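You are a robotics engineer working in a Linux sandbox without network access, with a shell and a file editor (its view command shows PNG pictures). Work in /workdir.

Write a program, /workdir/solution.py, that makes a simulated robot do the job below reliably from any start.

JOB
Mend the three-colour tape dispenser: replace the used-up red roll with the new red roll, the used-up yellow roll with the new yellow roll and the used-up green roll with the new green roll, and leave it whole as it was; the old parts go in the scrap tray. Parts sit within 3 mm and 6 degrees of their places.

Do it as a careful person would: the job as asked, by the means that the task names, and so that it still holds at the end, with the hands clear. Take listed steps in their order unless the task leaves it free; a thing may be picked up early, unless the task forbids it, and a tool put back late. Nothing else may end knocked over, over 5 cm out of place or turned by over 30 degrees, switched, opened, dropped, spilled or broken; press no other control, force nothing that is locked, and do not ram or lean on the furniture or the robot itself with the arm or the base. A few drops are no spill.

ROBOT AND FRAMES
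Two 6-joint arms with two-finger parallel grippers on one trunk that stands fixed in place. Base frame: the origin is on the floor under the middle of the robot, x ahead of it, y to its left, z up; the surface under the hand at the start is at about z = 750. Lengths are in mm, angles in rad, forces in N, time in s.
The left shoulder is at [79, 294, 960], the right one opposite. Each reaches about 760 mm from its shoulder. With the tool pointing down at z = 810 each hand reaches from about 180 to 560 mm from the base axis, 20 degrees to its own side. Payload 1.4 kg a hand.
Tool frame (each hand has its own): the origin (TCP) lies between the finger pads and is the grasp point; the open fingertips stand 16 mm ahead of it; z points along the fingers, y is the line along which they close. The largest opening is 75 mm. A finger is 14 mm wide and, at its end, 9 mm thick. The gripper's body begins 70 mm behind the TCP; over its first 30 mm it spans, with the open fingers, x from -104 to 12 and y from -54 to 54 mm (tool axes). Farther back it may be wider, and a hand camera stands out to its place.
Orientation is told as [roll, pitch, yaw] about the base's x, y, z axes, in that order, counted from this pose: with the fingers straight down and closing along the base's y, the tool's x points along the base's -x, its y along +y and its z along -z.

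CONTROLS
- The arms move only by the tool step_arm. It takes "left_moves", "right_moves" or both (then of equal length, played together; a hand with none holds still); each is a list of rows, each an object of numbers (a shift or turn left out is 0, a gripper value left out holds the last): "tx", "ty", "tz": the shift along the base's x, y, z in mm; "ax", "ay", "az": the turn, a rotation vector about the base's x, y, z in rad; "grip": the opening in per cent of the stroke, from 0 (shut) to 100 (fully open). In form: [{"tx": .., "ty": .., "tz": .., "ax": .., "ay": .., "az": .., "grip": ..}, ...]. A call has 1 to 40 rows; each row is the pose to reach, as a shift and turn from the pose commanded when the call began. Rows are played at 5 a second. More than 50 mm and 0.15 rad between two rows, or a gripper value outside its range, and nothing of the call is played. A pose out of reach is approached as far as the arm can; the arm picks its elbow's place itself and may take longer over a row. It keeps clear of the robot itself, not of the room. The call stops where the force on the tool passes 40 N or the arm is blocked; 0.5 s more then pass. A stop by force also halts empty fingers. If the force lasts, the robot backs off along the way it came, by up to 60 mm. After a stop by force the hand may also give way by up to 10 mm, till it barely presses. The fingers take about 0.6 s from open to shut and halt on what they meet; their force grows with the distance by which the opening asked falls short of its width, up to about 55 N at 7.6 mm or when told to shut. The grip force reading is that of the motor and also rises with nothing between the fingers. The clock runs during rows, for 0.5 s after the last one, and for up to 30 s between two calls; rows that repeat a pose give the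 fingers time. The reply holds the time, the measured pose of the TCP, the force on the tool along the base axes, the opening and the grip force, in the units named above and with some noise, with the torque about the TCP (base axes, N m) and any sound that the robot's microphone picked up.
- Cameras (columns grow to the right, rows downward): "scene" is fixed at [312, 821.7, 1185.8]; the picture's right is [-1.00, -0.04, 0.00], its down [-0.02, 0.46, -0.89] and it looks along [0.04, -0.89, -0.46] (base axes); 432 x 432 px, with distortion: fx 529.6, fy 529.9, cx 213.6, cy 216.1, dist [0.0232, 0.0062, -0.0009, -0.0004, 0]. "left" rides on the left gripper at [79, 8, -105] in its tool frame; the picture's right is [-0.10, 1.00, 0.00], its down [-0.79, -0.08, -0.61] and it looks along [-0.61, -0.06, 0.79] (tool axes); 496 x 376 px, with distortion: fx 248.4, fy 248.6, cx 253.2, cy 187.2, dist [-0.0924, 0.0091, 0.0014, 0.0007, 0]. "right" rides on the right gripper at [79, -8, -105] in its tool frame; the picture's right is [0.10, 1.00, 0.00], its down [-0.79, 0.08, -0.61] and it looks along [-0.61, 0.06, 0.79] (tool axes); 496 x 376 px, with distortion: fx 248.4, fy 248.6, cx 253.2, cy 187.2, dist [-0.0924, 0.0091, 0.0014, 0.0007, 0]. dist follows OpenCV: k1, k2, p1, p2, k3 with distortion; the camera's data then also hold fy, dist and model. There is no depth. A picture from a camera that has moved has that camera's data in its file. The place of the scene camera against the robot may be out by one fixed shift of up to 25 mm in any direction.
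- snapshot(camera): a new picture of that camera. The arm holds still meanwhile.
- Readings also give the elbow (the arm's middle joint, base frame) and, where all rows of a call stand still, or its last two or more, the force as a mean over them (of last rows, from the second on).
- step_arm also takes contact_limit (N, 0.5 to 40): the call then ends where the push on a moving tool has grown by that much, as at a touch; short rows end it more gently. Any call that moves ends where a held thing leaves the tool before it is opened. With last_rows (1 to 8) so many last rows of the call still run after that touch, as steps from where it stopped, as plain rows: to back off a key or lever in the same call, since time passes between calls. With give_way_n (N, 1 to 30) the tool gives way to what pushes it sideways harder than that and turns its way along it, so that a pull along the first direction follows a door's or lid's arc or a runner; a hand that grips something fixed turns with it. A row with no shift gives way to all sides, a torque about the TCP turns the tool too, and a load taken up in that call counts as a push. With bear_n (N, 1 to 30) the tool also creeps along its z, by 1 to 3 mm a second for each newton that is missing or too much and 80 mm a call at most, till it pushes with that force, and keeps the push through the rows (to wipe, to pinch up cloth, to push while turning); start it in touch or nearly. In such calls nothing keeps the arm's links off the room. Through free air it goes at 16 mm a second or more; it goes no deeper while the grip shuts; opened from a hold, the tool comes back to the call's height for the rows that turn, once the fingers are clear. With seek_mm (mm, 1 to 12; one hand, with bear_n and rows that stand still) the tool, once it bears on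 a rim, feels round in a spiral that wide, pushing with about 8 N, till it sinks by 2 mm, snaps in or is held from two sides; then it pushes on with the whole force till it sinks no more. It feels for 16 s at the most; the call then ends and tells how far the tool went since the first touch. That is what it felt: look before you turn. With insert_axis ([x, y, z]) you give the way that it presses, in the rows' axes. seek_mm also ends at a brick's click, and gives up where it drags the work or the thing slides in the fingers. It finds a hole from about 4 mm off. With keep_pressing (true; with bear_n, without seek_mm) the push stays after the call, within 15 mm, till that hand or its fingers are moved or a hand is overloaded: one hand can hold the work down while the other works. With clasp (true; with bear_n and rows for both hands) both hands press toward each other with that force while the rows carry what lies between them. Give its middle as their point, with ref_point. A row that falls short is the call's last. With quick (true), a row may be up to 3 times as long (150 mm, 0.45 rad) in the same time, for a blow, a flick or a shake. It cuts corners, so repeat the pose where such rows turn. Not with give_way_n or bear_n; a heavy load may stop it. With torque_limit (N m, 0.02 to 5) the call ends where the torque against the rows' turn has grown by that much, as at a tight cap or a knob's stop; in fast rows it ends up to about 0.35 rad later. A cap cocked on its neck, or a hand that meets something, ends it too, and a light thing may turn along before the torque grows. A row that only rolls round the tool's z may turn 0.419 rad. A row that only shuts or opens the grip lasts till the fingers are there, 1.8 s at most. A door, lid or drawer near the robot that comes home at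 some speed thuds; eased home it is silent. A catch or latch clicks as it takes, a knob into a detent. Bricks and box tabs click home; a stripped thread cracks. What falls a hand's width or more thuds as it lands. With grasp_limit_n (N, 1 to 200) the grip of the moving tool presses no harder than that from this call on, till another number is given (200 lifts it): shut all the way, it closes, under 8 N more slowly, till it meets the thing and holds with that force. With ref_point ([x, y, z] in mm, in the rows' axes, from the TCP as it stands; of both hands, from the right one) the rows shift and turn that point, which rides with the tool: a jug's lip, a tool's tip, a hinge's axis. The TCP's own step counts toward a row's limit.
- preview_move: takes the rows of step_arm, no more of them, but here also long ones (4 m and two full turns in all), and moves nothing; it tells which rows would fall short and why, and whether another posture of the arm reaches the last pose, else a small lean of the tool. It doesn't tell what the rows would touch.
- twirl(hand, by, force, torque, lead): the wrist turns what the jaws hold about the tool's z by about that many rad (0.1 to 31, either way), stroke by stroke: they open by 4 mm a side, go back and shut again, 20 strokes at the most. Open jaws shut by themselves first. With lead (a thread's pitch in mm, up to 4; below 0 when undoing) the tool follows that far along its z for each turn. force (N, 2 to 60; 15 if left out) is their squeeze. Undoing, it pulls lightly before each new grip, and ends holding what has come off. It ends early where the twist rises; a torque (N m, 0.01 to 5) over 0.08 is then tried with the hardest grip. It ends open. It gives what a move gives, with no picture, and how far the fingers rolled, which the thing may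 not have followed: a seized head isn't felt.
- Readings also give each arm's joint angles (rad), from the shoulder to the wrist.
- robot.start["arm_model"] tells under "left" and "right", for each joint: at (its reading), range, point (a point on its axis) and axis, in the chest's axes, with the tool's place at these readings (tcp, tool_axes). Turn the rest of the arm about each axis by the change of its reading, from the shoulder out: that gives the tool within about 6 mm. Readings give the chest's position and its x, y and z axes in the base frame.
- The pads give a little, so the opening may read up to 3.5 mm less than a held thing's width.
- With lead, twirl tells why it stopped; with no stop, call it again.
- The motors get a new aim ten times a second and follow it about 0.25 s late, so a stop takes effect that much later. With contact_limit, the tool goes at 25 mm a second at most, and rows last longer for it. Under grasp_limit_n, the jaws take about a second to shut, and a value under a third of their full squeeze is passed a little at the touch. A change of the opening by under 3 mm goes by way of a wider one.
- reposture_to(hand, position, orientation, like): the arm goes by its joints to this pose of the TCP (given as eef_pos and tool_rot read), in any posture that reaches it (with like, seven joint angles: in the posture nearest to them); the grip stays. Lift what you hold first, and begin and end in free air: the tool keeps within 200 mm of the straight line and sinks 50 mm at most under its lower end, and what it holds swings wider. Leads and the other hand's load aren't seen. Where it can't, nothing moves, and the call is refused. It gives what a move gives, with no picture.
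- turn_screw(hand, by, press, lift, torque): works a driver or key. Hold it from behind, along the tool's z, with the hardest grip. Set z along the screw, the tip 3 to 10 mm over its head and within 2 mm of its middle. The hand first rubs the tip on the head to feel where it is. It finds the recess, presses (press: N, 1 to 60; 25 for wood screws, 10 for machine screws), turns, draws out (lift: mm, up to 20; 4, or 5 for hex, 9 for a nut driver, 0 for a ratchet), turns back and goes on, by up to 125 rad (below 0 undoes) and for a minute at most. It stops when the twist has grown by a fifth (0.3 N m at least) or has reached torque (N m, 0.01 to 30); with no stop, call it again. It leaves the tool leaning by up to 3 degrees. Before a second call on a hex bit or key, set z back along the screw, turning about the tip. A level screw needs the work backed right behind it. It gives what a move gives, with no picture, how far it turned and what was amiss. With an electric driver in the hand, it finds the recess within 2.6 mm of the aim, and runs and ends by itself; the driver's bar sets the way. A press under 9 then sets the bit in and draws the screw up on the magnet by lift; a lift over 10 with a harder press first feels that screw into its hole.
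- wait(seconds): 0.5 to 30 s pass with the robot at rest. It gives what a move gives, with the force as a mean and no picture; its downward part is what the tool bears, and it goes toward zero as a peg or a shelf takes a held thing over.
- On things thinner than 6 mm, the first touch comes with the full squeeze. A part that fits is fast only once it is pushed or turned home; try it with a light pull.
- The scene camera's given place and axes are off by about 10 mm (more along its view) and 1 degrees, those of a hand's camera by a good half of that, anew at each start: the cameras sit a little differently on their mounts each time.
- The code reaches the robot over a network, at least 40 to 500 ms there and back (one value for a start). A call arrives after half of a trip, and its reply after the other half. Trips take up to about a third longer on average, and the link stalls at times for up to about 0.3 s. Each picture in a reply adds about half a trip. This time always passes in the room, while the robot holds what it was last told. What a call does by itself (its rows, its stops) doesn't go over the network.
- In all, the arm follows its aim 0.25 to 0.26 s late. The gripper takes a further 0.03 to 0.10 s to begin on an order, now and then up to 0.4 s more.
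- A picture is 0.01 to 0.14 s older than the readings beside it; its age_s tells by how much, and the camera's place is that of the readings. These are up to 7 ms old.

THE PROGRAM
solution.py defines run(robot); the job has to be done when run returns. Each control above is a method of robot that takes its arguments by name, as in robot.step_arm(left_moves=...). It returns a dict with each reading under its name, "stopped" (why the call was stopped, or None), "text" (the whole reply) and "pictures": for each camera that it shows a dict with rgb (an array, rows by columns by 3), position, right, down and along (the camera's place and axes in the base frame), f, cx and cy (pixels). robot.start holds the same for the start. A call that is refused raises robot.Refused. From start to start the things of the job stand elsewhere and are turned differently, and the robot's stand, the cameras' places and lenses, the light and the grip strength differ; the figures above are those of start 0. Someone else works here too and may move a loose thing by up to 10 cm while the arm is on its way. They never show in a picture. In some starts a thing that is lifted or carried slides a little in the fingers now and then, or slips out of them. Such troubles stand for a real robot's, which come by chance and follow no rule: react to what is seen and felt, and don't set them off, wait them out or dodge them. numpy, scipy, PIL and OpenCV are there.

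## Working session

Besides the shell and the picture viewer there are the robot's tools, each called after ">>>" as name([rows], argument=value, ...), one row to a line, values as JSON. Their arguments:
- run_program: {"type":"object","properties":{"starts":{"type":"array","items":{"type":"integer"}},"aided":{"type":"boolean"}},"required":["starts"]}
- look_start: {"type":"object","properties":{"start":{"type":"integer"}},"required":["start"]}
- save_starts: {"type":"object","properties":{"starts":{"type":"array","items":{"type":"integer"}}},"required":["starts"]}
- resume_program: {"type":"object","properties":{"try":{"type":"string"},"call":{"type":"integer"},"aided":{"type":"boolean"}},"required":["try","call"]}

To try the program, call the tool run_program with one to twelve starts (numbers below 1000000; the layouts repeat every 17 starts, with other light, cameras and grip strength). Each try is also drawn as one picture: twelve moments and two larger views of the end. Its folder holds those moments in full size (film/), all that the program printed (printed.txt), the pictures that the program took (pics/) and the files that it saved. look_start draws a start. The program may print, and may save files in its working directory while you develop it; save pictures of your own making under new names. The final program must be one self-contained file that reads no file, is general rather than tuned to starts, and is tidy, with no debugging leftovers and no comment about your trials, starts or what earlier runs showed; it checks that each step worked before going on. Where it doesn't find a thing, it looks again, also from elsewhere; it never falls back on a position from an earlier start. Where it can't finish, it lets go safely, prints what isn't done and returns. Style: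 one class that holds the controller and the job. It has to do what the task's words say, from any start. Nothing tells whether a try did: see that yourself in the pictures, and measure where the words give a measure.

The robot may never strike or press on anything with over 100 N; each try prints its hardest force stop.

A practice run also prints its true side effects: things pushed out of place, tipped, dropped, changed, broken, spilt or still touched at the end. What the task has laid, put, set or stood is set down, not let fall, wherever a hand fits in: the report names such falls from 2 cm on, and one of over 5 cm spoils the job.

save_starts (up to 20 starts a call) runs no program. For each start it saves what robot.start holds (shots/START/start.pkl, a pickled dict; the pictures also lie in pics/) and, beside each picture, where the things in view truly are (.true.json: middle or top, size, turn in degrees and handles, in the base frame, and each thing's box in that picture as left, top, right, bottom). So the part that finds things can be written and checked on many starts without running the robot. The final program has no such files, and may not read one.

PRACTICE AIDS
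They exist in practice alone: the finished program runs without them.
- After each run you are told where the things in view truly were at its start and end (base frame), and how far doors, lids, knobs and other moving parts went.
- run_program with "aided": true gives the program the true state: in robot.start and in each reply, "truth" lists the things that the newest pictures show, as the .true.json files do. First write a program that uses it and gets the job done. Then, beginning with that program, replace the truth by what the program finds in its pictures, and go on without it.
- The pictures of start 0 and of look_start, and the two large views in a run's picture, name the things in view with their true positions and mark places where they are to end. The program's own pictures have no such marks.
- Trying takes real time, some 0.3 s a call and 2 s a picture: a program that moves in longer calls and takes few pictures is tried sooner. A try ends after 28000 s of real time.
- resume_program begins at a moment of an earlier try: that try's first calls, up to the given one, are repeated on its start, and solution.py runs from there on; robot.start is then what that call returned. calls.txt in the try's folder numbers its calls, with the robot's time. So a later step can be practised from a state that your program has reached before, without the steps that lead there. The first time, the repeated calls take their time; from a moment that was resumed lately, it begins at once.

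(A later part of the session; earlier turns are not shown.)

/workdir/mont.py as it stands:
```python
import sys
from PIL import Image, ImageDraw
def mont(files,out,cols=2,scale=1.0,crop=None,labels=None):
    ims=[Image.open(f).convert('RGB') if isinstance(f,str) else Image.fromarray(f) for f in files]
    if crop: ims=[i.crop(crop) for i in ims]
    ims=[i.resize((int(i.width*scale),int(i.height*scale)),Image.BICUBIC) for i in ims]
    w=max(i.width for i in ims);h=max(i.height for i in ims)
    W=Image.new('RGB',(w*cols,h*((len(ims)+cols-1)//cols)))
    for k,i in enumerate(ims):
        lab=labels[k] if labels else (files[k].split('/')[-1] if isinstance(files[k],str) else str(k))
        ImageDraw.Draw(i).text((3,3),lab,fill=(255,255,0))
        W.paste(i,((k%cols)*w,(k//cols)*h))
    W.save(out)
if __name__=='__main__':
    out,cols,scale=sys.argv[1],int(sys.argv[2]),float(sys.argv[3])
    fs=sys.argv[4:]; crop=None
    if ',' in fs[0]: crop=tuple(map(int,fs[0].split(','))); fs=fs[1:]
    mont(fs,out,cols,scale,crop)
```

>>> run_program(starts=[287,304,321,286,303,320,283,300,285,302,282,284], aided=false)

```text
start 287: the program ran to its end; ended at 751 s after 379 calls; force stops 0; side effects: none; picture: runs/047_start287/film.png
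truly, at the start (base frame, mm): three-colour tape dispenser middle [338.0, -117.0, 778.0], turned -108.0 degrees; ribbed spindle middle [377.0, -73.0, 795.0], turned -113.0 degrees; ribbed spindle middle [360.0, -124.0, 795.0], turned -113.0 degrees; ribbed spindle middle [343.0, -176.0, 795.0], turned -113.0 degrees; red roll middle [450.0, -461.0, 759.0], turned -106.0 degrees; yellow roll middle [380.0, -316.0, 763.0], turned -169.0 degrees; green roll middle [504.0, -245.0, 759.0], turned 160.0 degrees; used-up red roll middle [377.0, -73.0, 795.0], turned 72.0 degrees; used-up yellow roll middle [360.0, -124.0, 795.0], turned 72.0 degrees; used-up green roll middle [343.0, -176.0, 795.0], turned 72.0 degrees; scrap top [413.0, 132.0, 754.0], turned -58.0 degrees; supply tray middle [395.0, -340.0, 756.0], turned -90.0 degrees; scrap tray middle [413.0, 132.0, 762.0], turned -58.0 degrees; clear tape roll middle [601.0, -272.0, 756.0], turned -90.0 degrees; empty tape core middle [622.0, -117.0, 787.0], turned 100.0 degrees; tape spindle middle [622.0, -113.0, 787.0], turned 90.0 degrees
truly, at the end (base frame, mm): three-colour tape dispenser middle [338.0, -117.0, 778.0], turned -108.0 degrees; ribbed spindle middle [378.0, -73.0, 795.0], turned 161.0 degrees; ribbed spindle middle [361.0, -124.0, 795.0], turned 161.0 degrees; ribbed spindle middle [343.0, -176.0, 795.0], turned -18.0 degrees; red roll middle [378.0, -73.0, 795.0], turned 161.0 degrees; yellow roll middle [361.0, -124.0, 795.0], turned 161.0 degrees; green roll middle [343.0, -176.0, 795.0], turned 162.0 degrees; used-up red roll middle [455.0, 155.0, 771.0], turned 77.0 degrees; used-up yellow roll middle [392.0, 114.0, 771.0], turned 77.0 degrees; used-up green roll middle [399.0, 153.0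, 771.0], turned -12.0 degrees; scrap top [413.0, 132.0, 754.0], turned -58.0 degrees; supply tray middle [395.0, -340.0, 756.0], turned -90.0 degrees; scrap tray middle [413.0, 132.0, 762.0], turned -58.0 degrees; clear tape roll middle [601.0, -272.0, 756.0], turned -90.0 degrees
truly, parts that move: front right aerial turns from 0 (shut) to -75 (open) degrees: -16.2 at the start, -16.2 to -16.2 on the way, -16.2 at the end; tape end slides from 0 (shut) to 90 (open) mm: 0 at the start, 0 to 0 on the way, 0 at the end; right aerial turns from 0 (shut) to -75 (open) degrees: -5.1 at the start, -5.1 to -5.1 on the way, -5.1 at the end
The dispenser is mended.

start 304: the program ran to its end; ended at 754 s after 379 calls; force stops 0; side effects: none; picture: runs/047_start304/film.png
truly, at the start (base frame, mm): three-colour tape dispenser middle [338.0, -117.0, 778.0], turned -108.0 degrees; ribbed spindle middle [377.0, -73.0, 795.0], turned -113.0 degrees; ribbed spindle middle [360.0, -124.0, 795.0], turned -113.0 degrees; ribbed spindle middle [343.0, -176.0, 795.0], turned -113.0 degrees; red roll middle [450.0, -461.0, 759.0], turned -106.0 degrees; yellow roll middle [380.0, -316.0, 763.0], turned -169.0 degrees; green roll middle [504.0, -245.0, 759.0], turned 160.0 degrees; used-up red roll middle [377.0, -73.0, 795.0], turned 72.0 degrees; used-up yellow roll middle [360.0, -124.0, 795.0], turned 72.0 degrees; used-up green roll middle [343.0, -176.0, 795.0], turned 72.0 degrees; scrap top [413.0, 132.0, 754.0], turned -58.0 degrees; supply tray middle [395.0, -340.0, 756.0], turned -90.0 degrees; scrap tray middle [413.0, 132.0, 762.0], turned -58.0 degrees; clear tape roll middle [601.0, -272.0, 756.0], turned -90.0 degrees; tape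 spindle middle [622.0, -113.0, 787.0], turned 90.0 degrees; empty tape core middle [622.0, -117.0, 787.0], turned 100.0 degrees
truly, at the end (base frame, mm): three-colour tape dispenser middle [338.0, -117.0, 778.0], turned -108.0 degrees; ribbed spindle middle [378.0, -73.0, 795.0], turned 162.0 degrees; ribbed spindle middle [361.0, -124.0, 795.0], turned 162.0 degrees; ribbed spindle middle [343.0, -175.0, 795.0], turned -19.0 degrees; red roll middle [378.0, -73.0, 795.0], turned 162.0 degrees; yellow roll middle [361.0, -124.0, 795.0], turned 162.0 degrees; green roll middle [343.0, -175.0, 795.0], turned 161.0 degrees; used-up red roll middle [439.0, 149.0, 771.0], turned -103.0 degrees; used-up yellow roll middle [371.0, 103.0, 771.0], turned 122.0 degrees; used-up green roll middle [373.0, 139.0, 771.0], turned -13.0 degrees; scrap top [413.0, 132.0, 754.0], turned -58.0 degrees; supply tray middle [395.0, -340.0, 756.0], turned -90.0 degrees; scrap tray middle [413.0, 132.0, 762.0], turned -58.0 degrees; clear tape roll middle [601.0, -272.0, 756.0], turned -90.0 degrees; front right aerial middle [670.0, 253.0, 820.0], turned to -16.2 degrees (shut 0.0, open -75.0)
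truly, parts that move: front right aerial turns from 0 (shut) to -75 (open) degrees: -16.2 at the start, -16.2 to -16.2 on the way, -16.2 at the end; tape end slides from 0 (shut) to 90 (open) mm: 0 at the start, 0 to 0 on the way, 0 at the end; right aerial turns from 0 (shut) to -75 (open) degrees: -5.1 at the start, -5.1 to -5.1 on the way, -5.1 at the end
The dispenser is mended.

start 321: the program ran to its end; ended at 880 s after 410 calls; force stops 0; side effects: none; picture: runs/047_start321/film.png
truly, at the start (base frame, mm): three-colour tape dispenser middle [338.0, -117.0, 778.0], turned -108.0 degrees; ribbed spindle middle [377.0, -73.0, 795.0], turned -113.0 degrees; ribbed spindle middle [360.0, -124.0, 795.0], turned -113.0 degrees; ribbed spindle middle [343.0, -176.0, 795.0], turned -113.0 degrees; red roll middle [450.0, -461.0, 759.0], turned -106.0 degrees; yellow roll middle [380.0, -316.0, 763.0], turned -169.0 degrees; green roll middle [504.0, -245.0, 759.0], turned 160.0 degrees; used-up red roll middle [377.0, -73.0, 795.0], turned 72.0 degrees; used-up yellow roll middle [360.0, -124.0, 795.0], turned 72.0 degrees; used-up green roll middle [343.0, -176.0, 795.0], turned 72.0 degrees; scrap top [413.0, 132.0, 754.0], turned -58.0 degrees; scrap tray middle [413.0, 132.0, 762.0], turned -58.0 degrees; supply tray middle [395.0, -340.0, 756.0], turned -90.0 degrees; tape spindle middle [622.0, -113.0, 787.0], turned 90.0 degrees; empty tape core middle [622.0, -117.0, 787.0], turned 100.0 degrees; tape dispenser middle [612.0, -113.0, 776.0], turned -90.0 degrees
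truly, at the end (base frame, mm): three-colour tape dispenser middle [338.0, -117.0, 778.0], turned -108.0 degrees; ribbed spindle middle [377.0, -73.0, 795.0], turned 162.0 degrees; ribbed spindle middle [360.0, -124.0, 795.0], turned 162.0 degrees; ribbed spindle middle [343.0, -176.0, 795.0], turned -19.0 degrees; red roll middle [377.0, -73.0, 795.0], turned 162.0 degrees; yellow roll middle [360.0, -124.0, 795.0], turned 162.0 degrees; green roll middle [343.0, -176.0, 795.0], turned 161.0 degrees; used-up red roll middle [424.0, 171.0, 771.0], turned -103.0 degrees; used-up yellow roll middle [406.0, 93.0, 771.0], turned 77.0 degrees; used-up green roll middle [356.0, 131.0, 771.0], turned -58.0 degrees; scrap top [413.0, 132.0, 754.0], turned -58.0 degrees; supply tray middle [395.0, -340.0, 756.0], turned -90.0 degrees; scrap tray middle [413.0, 132.0, 762.0], turned -58.0 degrees; clear tape roll middle [601.0, -272.0, 756.0], turned -90.0 degrees; front right aerial middle [670.0, 253.0, 820.0], turned to -16.2 degrees (shut 0.0, open -75.0)
truly, parts that move: front right aerial turns from 0 (shut) to -75 (open) degrees: -16.2 at the start, -16.2 to -16.2 on the way, -16.2 at the end; tape end slides from 0 (shut) to 90 (open) mm: 0 at the start, 0 to 0 on the way, 0 at the end; right aerial turns from 0 (shut) to -75 (open) degrees: -5.1 at the start, -5.1 to -5.1 on the way, -5.1 at the end
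the right hand does not get hold of the new green roll
the new green roll is not where it was
The dispenser is mended.

start 286: the program ran to its end; ended at 934 s after 432 calls; force stops 0; side effects: none; picture: runs/047_start286/film.png
truly, at the start (base frame, mm): three-colour tape dispenser middle [462.0, -36.0, 778.0], turned -58.0 degrees; ribbed spindle middle [453.0, 22.0, 795.0], turned -62.0 degrees; ribbed spindle middle [482.0, -24.0, 795.0], turned -62.0 degrees; ribbed spindle middle [510.0, -70.0, 795.0], turned -62.0 degrees; red roll middle [418.0, -298.0, 763.0], turned -85.0 degrees; yellow roll middle [486.0, -375.0, 759.0], turned 50.0 degrees; green roll middle [505.0, -274.0, 763.0], turned 25.0 degrees; used-up red roll middle [453.0, 22.0, 795.0], turned 123.0 degrees; used-up yellow roll middle [482.0, -24.0, 795.0], turned 123.0 degrees; used-up green roll middle [510.0, -70.0, 795.0], turned 123.0 degrees; scrap top [411.0, 190.0, 754.0], turned -98.0 degrees; supply tray middle [418.0, -297.0, 756.0], turned -85.0 degrees; scrap tray middle [411.0, 190.0, 762.0], turned -98.0 degrees; clear tape roll middle [651.0, -222.0, 756.0], turned -90.0 degrees; empty tape core middle [672.0, -67.0, 787.0], turned 100.0 degrees; tape spindle middle [672.0, -63.0, 787.0], turned 90.0 degrees
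truly, at the end (base frame, mm): three-colour tape dispenser middle [462.0, -36.0, 778.0], turned -58.0 degrees; ribbed spindle middle [454.0, 21.0, 795.0], turned -147.0 degrees; ribbed spindle middle [482.0, -24.0, 795.0], turned -148.0 degrees; ribbed spindle middle [510.0, -69.0, 795.0], turned 31.0 degrees; red roll middle [454.0, 21.0, 795.0], turned -147.0 degrees; yellow roll middle [482.0, -24.0, 795.0], turned 32.0 degrees; green roll middle [510.0, -69.0, 795.0], turned -149.0 degrees; used-up red roll middle [458.0, 180.0, 771.0], turned 82.0 degrees; used-up yellow roll middle [361.0, 204.0, 771.0], turned -98.0 degrees; used-up green roll middle [409.0, 164.0, 771.0], turned 172.0 degrees; scrap top [411.0, 190.0, 754.0], turned -98.0 degrees; supply tray middle [415.0, -298.0, 756.0], turned -85.0 degrees; scrap tray middle [411.0, 190.0, 762.0], turned -98.0 degrees; front right aerial middle [720.0, 303.0, 820.0], turned to -16.2 degrees (shut 0.0, open -75.0); clear tape roll middle [651.0, -222.0, 756.0], turned -90.0 degrees
truly, parts that move: tape end slides from 0 (shut) to 90 (open) mm: 0 at the start, 0 to 0 on the way, 0 at the end; front right aerial turns from 0 (shut) to -75 (open) degrees: -16.2 at the start, -16.2 to -16.2 on the way, -16.2 at the end
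the right arm stopped: stopped in row 8 (right hand): the held thing left the tool; the commanded pose is now the measured one
The dispenser is mended.

start 303: the program ran to its end; ended at 868 s after 405 calls; force stops 0; side effects: none; picture: runs/047_start303/film.png
truly, at the start (base frame, mm): three-colour tape dispenser middle [462.0, -36.0, 778.0], turned -58.0 degrees; ribbed spindle middle [453.0, 22.0, 795.0], turned -62.0 degrees; ribbed spindle middle [482.0, -24.0, 795.0], turned -62.0 degrees; ribbed spindle middle [510.0, -70.0, 795.0], turned -62.0 degrees; red roll middle [418.0, -298.0, 763.0], turned -85.0 degrees; yellow roll middle [486.0, -375.0, 759.0], turned 50.0 degrees; green roll middle [505.0, -274.0, 763.0], turned 25.0 degrees; used-up red roll middle [453.0, 22.0, 795.0], turned 123.0 degrees; used-up yellow roll middle [482.0, -24.0, 795.0], turned 123.0 degrees; used-up green roll middle [510.0, -70.0, 795.0], turned 123.0 degrees; scrap top [411.0, 190.0, 754.0], turned -98.0 degrees; supply tray middle [418.0, -297.0, 756.0], turned -85.0 degrees; scrap tray middle [411.0, 190.0, 762.0], turned -98.0 degrees; clear tape roll middle [651.0, -222.0, 756.0], turned -90.0 degrees; empty tape core middle [672.0, -67.0, 787.0], turned 100.0 degrees; tape spindle middle [672.0, -63.0, 787.0], turned 90.0 degrees
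truly, at the end (base frame, mm): three-colour tape dispenser middle [462.0, -36.0, 778.0], turned -58.0 degrees; ribbed spindle middle [453.0, 23.0, 795.0], turned -148.0 degrees; ribbed spindle middle [481.0, -23.0, 795.0], turned -148.0 degrees; ribbed spindle middle [510.0, -70.0, 795.0], turned 31.0 degrees; red roll middle [453.0, 23.0, 795.0], turned -148.0 degrees; yellow roll middle [481.0, -23.0, 795.0], turned 32.0 degrees; green roll middle [510.0, -70.0, 795.0], turned -149.0 degrees; used-up red roll middle [463.0, 186.0, 771.0], turned -99.0 degrees; used-up yellow roll middle [387.0, 190.0, 771.0], turned 82.0 degrees; used-up green roll middle [435.0, 163.0, 771.0], turned 127.0 degrees; scrap top [411.0, 190.0, 754.0], turned -98.0 degrees; supply tray middle [418.0, -297.0, 756.0], turned -85.0 degrees; scrap tray middle [411.0, 190.0, 762.0], turned -98.0 degrees; clear tape roll middle [651.0, -222.0, 756.0], turned -90.0 degrees
truly, parts that move: front right aerial turns from 0 (shut) to -75 (open) degrees: -16.2 at the start, -16.2 to -16.2 on the way, -16.2 at the end; tape end slides from 0 (shut) to 90 (open) mm: 0 at the start, 0 to 0 on the way, 0 at the end
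The dispenser is mended.

start 320: the program ran to its end; ended at 824 s after 404 calls; force stops 0; side effects: none; picture: runs/047_start320/film.png
truly, at the start (base frame, mm): three-colour tape dispenser middle [462.0, -36.0, 778.0], turned -58.0 degrees; ribbed spindle middle [453.0, 22.0, 795.0], turned -62.0 degrees; ribbed spindle middle [482.0, -24.0, 795.0], turned -62.0 degrees; ribbed spindle middle [510.0, -70.0, 795.0], turned -62.0 degrees; red roll middle [418.0, -298.0, 763.0], turned -85.0 degrees; yellow roll middle [486.0, -375.0, 759.0], turned 50.0 degrees; green roll middle [505.0, -274.0, 763.0], turned 25.0 degrees; used-up red roll middle [453.0, 22.0, 795.0], turned 123.0 degrees; used-up yellow roll middle [482.0, -24.0, 795.0], turned 123.0 degrees; used-up green roll middle [510.0, -70.0, 795.0], turned 123.0 degrees; scrap top [411.0, 190.0, 754.0], turned -98.0 degrees; supply tray middle [418.0, -297.0, 756.0], turned -85.0 degrees; scrap tray middle [411.0, 190.0, 762.0], turned -98.0 degrees; clear tape roll middle [651.0, -222.0, 756.0], turned -90.0 degrees; empty tape core middle [672.0, -67.0, 787.0], turned 100.0 degrees; tape spindle middle [672.0, -63.0, 787.0], turned 90.0 degrees
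truly, at the end (base frame, mm): three-colour tape dispenser middle [462.0, -36.0, 778.0], turned -58.0 degrees; ribbed spindle middle [452.0, 22.0, 795.0], turned -148.0 degrees; ribbed spindle middle [482.0, -25.0, 795.0], turned -148.0 degrees; ribbed spindle middle [510.0, -71.0, 795.0], turned 31.0 degrees; red roll middle [452.0, 22.0, 795.0], turned -148.0 degrees; yellow roll middle [482.0, -25.0, 795.0], turned 32.0 degrees; green roll middle [510.0, -71.0, 795.0], turned -149.0 degrees; used-up red roll middle [461.0, 176.0, 771.0], turned 81.0 degrees; used-up yellow roll middle [360.0, 192.0, 771.0], turned 81.0 degrees; used-up green roll middle [410.0, 189.0, 771.0], turned 82.0 degrees; scrap top [411.0, 187.0, 754.0], turned -98.0 degrees; supply tray middle [418.0, -297.0, 756.0], turned -85.0 degrees; scrap tray middle [411.0, 187.0, 762.0], turned -98.0 degrees; clear tape roll middle [651.0, -222.0, 756.0], turned -90.0 degrees
truly, parts that move: front right aerial turns from 0 (shut) to -75 (open) degrees: -16.2 at the start, -16.2 to -16.2 on the way, -16.2 at the end; tape end slides from 0 (shut) to 90 (open) mm: 0 at the start, 0 to 0 on the way, 0 at the end
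The dispenser is mended.

start 283: the program ran to its end; ended at 883 s after 392 calls; force stops 0; side effects: none; picture: runs/047_start283/film.png
truly, at the start (base frame, mm): three-colour tape dispenser middle [475.0, 83.0, 778.0], turned -84.0 degrees; ribbed spindle middle [492.0, 139.0, 795.0], turned -89.0 degrees; ribbed spindle middle [498.0, 85.0, 795.0], turned -89.0 degrees; ribbed spindle middle [503.0, 32.0, 795.0], turned -89.0 degrees; red roll middle [403.0, -249.0, 763.0], turned -120.0 degrees; yellow roll middle [625.0, -92.0, 759.0], turned -85.0 degrees; green roll middle [409.0, -80.0, 759.0], turned -165.0 degrees; used-up red roll middle [492.0, 139.0, 795.0], turned 96.0 degrees; used-up yellow roll middle [498.0, 85.0, 795.0], turned 96.0 degrees; used-up green roll middle [503.0, 32.0, 795.0], turned 96.0 degrees; scrap top [444.0, 344.0, 754.0], turned -53.0 degrees; supply tray middle [476.0, -233.0, 756.0], turned -93.0 degrees; scrap tray middle [444.0, 344.0, 762.0], turned -53.0 degrees
truly, at the end (base frame, mm): three-colour tape dispenser middle [475.0, 83.0, 778.0], turned -84.0 degrees; ribbed spindle middle [492.0, 140.0, 795.0], turned -175.0 degrees; ribbed spindle middle [498.0, 86.0, 795.0], turned -174.0 degrees; ribbed spindle middle [503.0, 32.0, 795.0], turned -174.0 degrees; red roll middle [492.0, 140.0, 795.0], turned 5.0 degrees; yellow roll middle [498.0, 86.0, 795.0], turned -174.0 degrees; green roll middle [503.0, 32.0, 795.0], turned 6.0 degrees; used-up red roll middle [489.0, 373.0, 771.0], turned 127.0 degrees; used-up yellow roll middle [408.0, 312.0, 771.0], turned 127.0 degrees; used-up green roll middle [431.0, 361.0, 771.0], turned 82.0 degrees; scrap top [445.0, 344.0, 754.0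], turned -53.0 degrees; scrap tray middle [445.0, 344.0, 762.0], turned -53.0 degrees; supply tray middle [476.0, -233.0, 756.0], turned -93.0 degrees; stapler arm middle [431.0, -701.0, 791.0], turned to -0.0 degrees (shut 0.0, open 9.0); stapler middle [430.0, -700.0, 766.0], turned -20.0 degrees
truly, parts that move: stapler arm turns from 0 (shut) to 9 (open) degrees: -0 at the start, -0 to -0 on the way, -0 at the end; tape end slides from 0 (shut) to 90 (open) mm: 0 at the start, 0 to 0 on the way, 0 at the end; front right aerial turns from 0 (shut) to -75 (open) degrees: -16.2 at the start, -16.2 to -16.2 on the way, -16.2 at the end; right aerial turns from 0 (shut) to -75 (open) degrees: -5.1 at the start, -5.1 to -5.1 on the way, -5.1 at the end; router power button slides from 0 (shut) to 2 (open) mm: -0 at the start, -0 to -0 on the way, -0 at the end
The dispenser is mended.

start 300: the program ran to its end; ended at 773 s after 390 calls; force stops 0; side effects: none; picture: runs/047_start300/film.png
truly, at the start (base frame, mm): three-colour tape dispenser middle [475.0, 83.0, 778.0], turned -84.0 degrees; ribbed spindle middle [492.0, 139.0, 795.0], turned -89.0 degrees; ribbed spindle middle [498.0, 85.0, 795.0], turned -89.0 degrees; ribbed spindle middle [503.0, 32.0, 795.0], turned -89.0 degrees; red roll middle [403.0, -249.0, 763.0], turned -120.0 degrees; yellow roll middle [625.0, -92.0, 759.0], turned -85.0 degrees; green roll middle [409.0, -80.0, 759.0], turned -165.0 degrees; used-up red roll middle [492.0, 139.0, 795.0], turned 96.0 degrees; used-up yellow roll middle [498.0, 85.0, 795.0], turned 96.0 degrees; used-up green roll middle [503.0, 32.0, 795.0], turned 96.0 degrees; scrap top [444.0, 344.0, 754.0], turned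 -53.0 degrees; supply tray middle [477.0, -232.0, 756.0], turned -93.0 degrees; scrap tray middle [444.0, 344.0, 762.0], turned -53.0 degrees; clear tape roll middle [701.0, -122.0, 756.0], turned -90.0 degrees; empty tape core middle [722.0, 34.0, 787.0], turned 100.0 degrees; tape spindle middle [722.0, 37.0, 787.0], turned 90.0 degrees
truly, at the end (base frame, mm): three-colour tape dispenser middle [475.0, 83.0, 778.0], turned -84.0 degrees; ribbed spindle middle [497.0, 86.0, 795.0], turned -174.0 degrees; ribbed spindle middle [503.0, 32.0, 795.0], turned 6.0 degrees; red roll middle [492.0, 140.0, 795.0], turned -174.0 degrees; yellow roll middle [497.0, 86.0, 795.0], turned -174.0 degrees; green roll middle [503.0, 32.0, 795.0], turned 6.0 degrees; used-up red roll middle [486.0, 381.0, 771.0], turned -53.0 degrees; used-up yellow roll middle [442.0, 306.0, 771.0], turned 82.0 degrees; used-up green roll middle [429.0, 361.0, 771.0], turned 82.0 degrees; scrap top [444.0, 344.0, 754.0], turned -53.0 degrees; scrap tray middle [444.0, 344.0, 762.0], turned -53.0 degrees; supply tray middle [477.0, -232.0, 756.0], turned -93.0 degrees; stapler arm middle [431.0, -700.0, 791.0], turned to -0.0 degrees (shut 0.0, open 9.0); stapler middle [430.0, -700.0, 766.0], turned -20.0 degrees
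truly, parts that move: stapler arm turns from 0 (shut) to 9 (open) degrees: -0 at the start, -0 to -0 on the way, -0 at the end; front right aerial turns from 0 (shut) to -75 (open) degrees: -16.2 at the start, -16.2 to -16.2 on the way, -16.2 at the end; tape end slides from 0 (shut) to 90 (open) mm: 0 at the start, 0 to 0 on the way, 0 at the end; right aerial turns from 0 (shut) to -75 (open) degrees: -5.1 at the start, -5.1 to -5.1 on the way, -5.1 at the end; router power button slides from 0 (shut) to 2 (open) mm: -0 at the start, -0 to -0 on the way, -0 at the end
The dispenser is mended.

start 285: the program ran to its end; ended at 778 s after 357 calls; force stops 0; side effects: none; picture: runs/047_start285/film.png
truly, at the start (base frame, mm): three-colour tape dispenser middle [375.0, -9.0, 778.0], turned -128.0 degrees; ribbed spindle middle [426.0, 19.0, 795.0], turned -132.0 degrees; ribbed spindle middle [393.0, -23.0, 795.0], turned -132.0 degrees; ribbed spindle middle [360.0, -66.0, 795.0], turned -132.0 degrees; red roll middle [476.0, -284.0, 763.0], turned -52.0 degrees; yellow roll middle [340.0, -404.0, 759.0], turned 141.0 degrees; green roll middle [263.0, -193.0, 759.0], turned 84.0 degrees; used-up red roll middle [426.0, 19.0, 795.0], turned 53.0 degrees; used-up yellow roll middle [393.0, -23.0, 795.0], turned 53.0 degrees; used-up green roll middle [360.0, -66.0, 795.0], turned 53.0 degrees; scrap top [388.0, 237.0, 754.0], turned -85.0 degrees; supply tray middle [395.0, -290.0, 756.0], turned -90.0 degrees; scrap tray middle [388.0, 237.0, 762.0], turned -85.0 degrees; clear tape roll middle [601.0, -222.0, 756.0], turned -90.0 degrees; empty tape core middle [622.0, -67.0, 787.0], turned 100.0 degrees; tape spindle middle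 [622.0, -63.0, 787.0], turned 90.0 degrees
truly, at the end (base frame, mm): three-colour tape dispenser middle [375.0, -9.0, 778.0], turned -128.0 degrees; ribbed spindle middle [426.0, 18.0, 795.0], turned 142.0 degrees; ribbed spindle middle [394.0, -23.0, 795.0], turned 142.0 degrees; ribbed spindle middle [361.0, -66.0, 795.0], turned 143.0 degrees; red roll middle [426.0, 18.0, 795.0], turned 142.0 degrees; yellow roll middle [394.0, -23.0, 795.0], turned -38.0 degrees; green roll middle [361.0, -66.0, 795.0], turned 143.0 degrees; used-up red roll middle [436.0, 246.0, 771.0], turned -85.0 degrees; used-up yellow roll middle [363.0, 231.0, 771.0], turned 95.0 degrees; used-up green roll middle [337.0, 260.0, 771.0], turned -129.0 degrees; scrap top [386.0, 236.0, 754.0], turned -85.0 degrees; supply tray middle [394.0, -290.0, 756.0], turned -90.0 degrees; scrap tray middle [386.0, 236.0, 762.0], turned -85.0 degrees; front right aerial middle [670.0, 303.0, 820.0], turned to -16.2 degrees (shut 0.0, open -75.0); clear tape roll middle [601.0, -222.0, 756.0], turned -90.0 degrees; stapler arm middle [331.0, -801.0, 791.0], turned to -0.0 degrees (shut 0.0, open 9.0)
truly, parts that move: front right aerial turns from 0 (shut) to -75 (open) degrees: -16.2 at the start, -16.2 to -16.2 on the way, -16.2 at the end; right aerial turns from 0 (shut) to -75 (open) degrees: -5.1 at the start, -5.1 to -5.1 on the way, -5.1 at the end; tape end slides from 0 (shut) to 90 (open) mm: 0 at the start, 0 to 0 on the way, 0 at the end; stapler arm turns from 0 (shut) to 9 (open) degrees: -0 at the start, -0 to -0 on the way, -0 at the end
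The dispenser is mended.

start 302: the program ran to its end; ended at 726 s after 365 calls; force stops 0; side effects: none; picture: runs/047_start302/film.png
truly, at the start (base frame, mm): three-colour tape dispenser middle [375.0, -9.0, 778.0], turned -128.0 degrees; ribbed spindle middle [426.0, 19.0, 795.0], turned -132.0 degrees; ribbed spindle middle [393.0, -23.0, 795.0], turned -132.0 degrees; ribbed spindle middle [360.0, -66.0, 795.0], turned -132.0 degrees; red roll middle [476.0, -284.0, 763.0], turned -52.0 degrees; yellow roll middle [340.0, -404.0, 759.0], turned 141.0 degrees; green roll middle [263.0, -193.0, 759.0], turned 84.0 degrees; used-up red roll middle [426.0, 19.0, 795.0], turned 53.0 degrees; used-up yellow roll middle [393.0, -23.0, 795.0], turned 53.0 degrees; used-up green roll middle [360.0, -66.0, 795.0], turned 53.0 degrees; scrap top [388.0, 237.0, 754.0], turned -85.0 degrees; supply tray middle [395.0, -290.0, 756.0], turned -90.0 degrees; scrap tray middle [388.0, 237.0, 762.0], turned -85.0 degrees; empty tape core middle [622.0, -67.0, 787.0], turned 100.0 degrees; tape spindle middle [622.0, -63.0, 787.0], turned 90.0 degrees; tape dispenser middle [612.0, -63.0, 776.0], turned -90.0 degrees
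truly, at the end (base frame, mm): three-colour tape dispenser middle [375.0, -9.0, 778.0], turned -128.0 degrees; ribbed spindle middle [426.0, 19.0, 795.0], turned 142.0 degrees; ribbed spindle middle [394.0, -23.0, 795.0], turned 142.0 degrees; ribbed spindle middle [360.0, -65.0, 795.0], turned -37.0 degrees; red roll middle [426.0, 19.0, 795.0], turned 142.0 degrees; yellow roll middle [394.0, -23.0, 795.0], turned -38.0 degrees; green roll middle [360.0, -65.0, 795.0], turned 143.0 degrees; used-up red roll middle [440.0, 239.0, 771.0], turned 95.0 degrees; used-up yellow roll middle [365.0, 232.0, 771.0], turned 95.0 degrees; used-up green roll middle [415.0, 268.0, 771.0], turned -130.0 degrees; scrap top [388.0, 237.0, 754.0], turned -85.0 degrees; supply tray middle [395.0, -290.0, 756.0], turned -90.0 degrees; scrap tray middle [388.0, 237.0, 762.0], turned -85.0 degrees; clear tape roll middle [601.0, -222.0, 756.0], turned -90.0 degrees; stapler arm middle [331.0, -801.0, 791.0], turned to -0.0 degrees (shut 0.0, open 9.0)
truly, parts that move: front right aerial turns from 0 (shut) to -75 (open) degrees: -16.2 at the start, -16.2 to -16.2 on the way, -16.2 at the end; stapler arm turns from 0 (shut) to 9 (open) degrees: -0 at the start, -0 to -0 on the way, -0 at the end; tape end slides from 0 (shut) to 90 (open) mm: 0 at the start, 0 to 0 on the way, 0 at the end; right aerial turns from 0 (shut) to -75 (open) degrees: -5.1 at the start, -5.1 to -5.1 on the way, -5.1 at the end; pairing button slides from 0 (shut) to 2 (open) mm: -0 at the start, -0 to -0 on the way, -0 at the end
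The dispenser is mended.

start 282: the program ran to its end; ended at 808 s after 434 calls; force stops 0; side effects: none; picture: runs/047_start282/film.png
truly, at the start (base frame, mm): three-colour tape dispenser middle [360.0, -169.0, 778.0], turned -98.0 degrees; ribbed spindle middle [390.0, -119.0, 795.0], turned -103.0 degrees; ribbed spindle middle [382.0, -173.0, 795.0], turned -103.0 degrees; ribbed spindle middle [374.0, -226.0, 795.0], turned -103.0 degrees; red roll middle [222.0, -45.0, 759.0], turned -178.0 degrees; yellow roll middle [189.0, -434.0, 759.0], turned 168.0 degrees; green roll middle [439.0, -454.0, 759.0], turned 72.0 degrees; used-up red roll middle [390.0, -119.0, 795.0], turned 82.0 degrees; used-up yellow roll middle [382.0, -173.0, 795.0], turned 82.0 degrees; used-up green roll middle [374.0, -226.0, 795.0], turned 82.0 degrees; scrap top [245.0, 114.0, 754.0], turned -112.0 degrees; supply tray middle [295.0, -340.0, 756.0], turned -90.0 degrees; scrap tray middle [245.0, 114.0, 762.0], turned -112.0 degrees; clear tape roll middle [501.0, -272.0, 756.0], turned -90.0 degrees; tape spindle middle [522.0, -113.0, 787.0], turned 90.0 degrees; empty tape core middle [522.0, -117.0, 787.0], turned 100.0 degrees
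truly, at the end (base frame, mm): three-colour tape dispenser middle [359.0, -169.0, 778.0], turned -98.0 degrees; ribbed spindle middle [390.0, -120.0, 795.0], turned -9.0 degrees; ribbed spindle middle [382.0, -173.0, 795.0], turned -9.0 degrees; ribbed spindle middle [374.0, -227.0, 795.0], turned -9.0 degrees; red roll middle [390.0, -120.0, 795.0], turned 171.0 degrees; yellow roll middle [382.0, -173.0, 795.0], turned -9.0 degrees; green roll middle [374.0, -227.0, 795.0], turned 171.0 degrees; used-up red roll middle [273.0, 132.0, 771.0], turned -22.0 degrees; used-up yellow roll middle [255.0, 81.0, 771.0], turned -23.0 degrees; used-up green roll middle [289.0, 86.0, 771.0], turned 67.0 degrees; supply tray middle [295.0, -340.0, 756.0], turned -90.0 degrees; clear tape roll middle [501.0, -272.0, 756.0], turned -90.0 degrees; front right aerial middle [570.0, 253.0, 820.0], turned to -16.2 degrees (shut 0.0, open -75.0); scrap tray middle [245.0, 114.0, 762.0], turned -112.0 degrees; empty tape core middle [522.0, -117.0, 787.0], turned 100.0 degrees; tape spindle middle [522.0, -113.0, 787.0], turned 90.0 degrees
truly, parts that move: tape end slides from 0 (shut) to 90 (open) mm: 0 at the start, 0 to 0 on the way, 0 at the end; front right aerial turns from 0 (shut) to -75 (open) degrees: -16.2 at the start, -16.2 to -16.2 on the way, -16.2 at the end; right aerial turns from 0 (shut) to -75 (open) degrees: -5.1 at the start, -5.1 to -5.1 on the way, -5.1 at the end; router power button slides from 0 (shut) to 2 (open) mm: -0 at the start, -0 to -0 on the way, -0 at the end; pairing button slides from 0 (shut) to 2 (open) mm: -0 at the start, -0 to -0 on the way, -0 at the end
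The dispenser is mended.

start 284: the program ran to its end; ended at 743 s after 361 calls; force stops 0; side effects: none; picture: runs/047_start284/film.png
truly, at the start (base frame, mm): three-colour tape dispenser middle [297.0, 49.0, 778.0], turned -130.0 degrees; ribbed spindle middle [349.0, 76.0, 795.0], turned -135.0 degrees; ribbed spindle middle [314.0, 35.0, 795.0], turned -135.0 degrees; ribbed spindle middle [279.0, -7.0, 795.0], turned -135.0 degrees; red roll middle [232.0, -138.0, 759.0], turned -164.0 degrees; yellow roll middle [416.0, -126.0, 759.0], turned -4.0 degrees; green roll middle [324.0, -271.0, 763.0], turned -122.0 degrees; used-up red roll middle [349.0, 76.0, 795.0], turned 50.0 degrees; used-up yellow roll middle [314.0, 35.0, 795.0], turned 50.0 degrees; used-up green roll middle [279.0, -7.0, 795.0], turned 50.0 degrees; scrap top [415.0, 280.0, 754.0], turned -116.0 degrees; supply tray middle [307.0, -263.0, 756.0], turned -91.0 degrees; clear tape roll middle [551.0, -172.0, 756.0], turned -90.0 degrees; empty tape core middle [572.0, -17.0, 787.0], turned 100.0 degrees; tape spindle middle [572.0, -13.0, 787.0], turned 90.0 degrees; tape dispenser middle [562.0, -13.0, 776.0], turned -90.0 degrees
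truly, at the end (base frame, mm): three-colour tape dispenser middle [297.0, 49.0, 778.0], turned -130.0 degrees; ribbed spindle middle [350.0, 76.0, 795.0], turned 140.0 degrees; ribbed spindle middle [315.0, 35.0, 795.0], turned 140.0 degrees; ribbed spindle middle [280.0, -6.0, 795.0], turned 140.0 degrees; red roll middle [350.0, 76.0, 795.0], turned -40.0 degrees; yellow roll middle [315.0, 35.0, 795.0], turned 140.0 degrees; green roll middle [280.0, -6.0, 795.0], turned 140.0 degrees; used-up red roll middle [463.0, 262.0, 771.0], turned -116.0 degrees; used-up yellow roll middle [371.0, 306.0, 771.0], turned -115.0 degrees; used-up green roll middle [404.0, 253.0, 771.0], turned 64.0 degrees; scrap top [415.0, 280.0, 754.0], turned -116.0 degrees; supply tray middle [307.0, -263.0, 756.0], turned -91.0 degrees; scrap tray middle [415.0, 280.0, 762.0], turned -116.0 degrees; stapler arm middle [281.0, -751.0, 791.0], turned to -0.0 degrees (shut 0.0, open 9.0); clear tape roll middle [551.0, -172.0, 756.0], turned -90.0 degrees; stapler middle [280.0, -750.0, 766.0], turned -20.0 degrees
truly, parts that move: front right aerial turns from 0 (shut) to -75 (open) degrees: -16.2 at the start, -16.2 to -16.2 on the way, -16.2 at the end; stapler arm turns from 0 (shut) to 9 (open) degrees: -0 at the start, -0 to -0 on the way, -0 at the end; tape end slides from 0 (shut) to 90 (open) mm: 0 at the start, 0 to 0 on the way, 0 at the end; pairing button slides from 0 (shut) to 2 (open) mm: -0 at the start, -0 to -0 on the way, -0 at the end; right aerial turns from 0 (shut) to -75 (open) degrees: -5.1 at the start, -5.1 to -5.1 on the way, -5.1 at the end; router power button slides from 0 (shut) to 2 (open) mm: -0 at the start, -0 to -0 on the way, -0 at the end
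The dispenser is mended.
```

```bash
cd /workdir && cat src/[a-z]_*.py | cmp - solution.py && cmp solution.py runs/047_start287/solution.py && cp solution.py old/solution_047.py && rm -rf old/src_047 && cp -r src old/src_047 && for s in 321 286 300; do echo "$s: $(ls runs/047_start$s/pics | grep png | sed 's/.png//; s/_left/l/; s/_right/r/' | tr '\n' ' ')"; done
```

```text
321: 000l 000r 000_scene 004r 007r 010r 012r 016r 019l 021l 024l 026l 029l 032l 043l 047l 050r 053r 066l 070l 078l 082r 085r 098r 109r 113r 116l 119l 129l 133r 136r 144l 150l 153l 167l 171l 180l 183l 186r 189r 201l 205l 212l 216r 218r 221r 233r 240r 242r 245l 248l 256l 258r 262r 271l 275l 279l 292l 296r 311r 319r 321r 328r 330r 339r 346r 348r 351l 354l 370r 374r 381r 384l 387l 399l 406l 408l 410r 413r 422r 424l 427l 434r 437r 440r 454r 
286: 000l 000r 000_scene 004r 008r 010r 014r 017r 021l 024l 028l 031l 033l 037l 048l 052l 055r 058r 069l 073l 081l 085r 088r 101r 109r 111r 114l 117l 127l 131l 135r 138r 146l 152l 155l 169l 173r 183r 187r 197l 204l 208l 210r 213r 225l 229l 236l 239r 242r 254r 264r 266r 268l 271l 280l 283l 286r 289r 296l 300l 303l 317l 320r 322r 334r 341r 343r 351r 354r 362r 371r 373r 375l 378l 388r 392r 399r 404l 407l 419l 429l 431l 433r 436r 445r 447l 450l 458r 461r 464r 478r 
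300: 000l 000r 000_scene 005r 009r 013r 016r 018r 022l 026l 030l 033l 037l 040l 048l 052l 055r 058r 070l 075l 083l 087r 090r 103r 112r 114r 117l 120l 129l 132r 135r 142l 147l 150l 164l 168r 179r 181r 191l 200l 203l 206r 209r 218l 223l 230l 234r 237r 249r 256r 258r 261l 264l 273l 276r 279r 287l 291l 294l 309l 312l 320l 322l 325r 328r 338l 342l 349l 353r 356r 367r 377r 380r 382l 385l 395l 398r 401r 410l 415l 418l 432l 
```

```bash
cd /workdir && python3 mont.py v/m.jpg 4 0.85 runs/047_start321/pics/{296,311,319,321,328}_*.png runs/047_start286/pics/{173,183,187,320,322,334}_*.png runs/047_start300/pics/164_*.png >/dev/null
```

```text
(no output)
```

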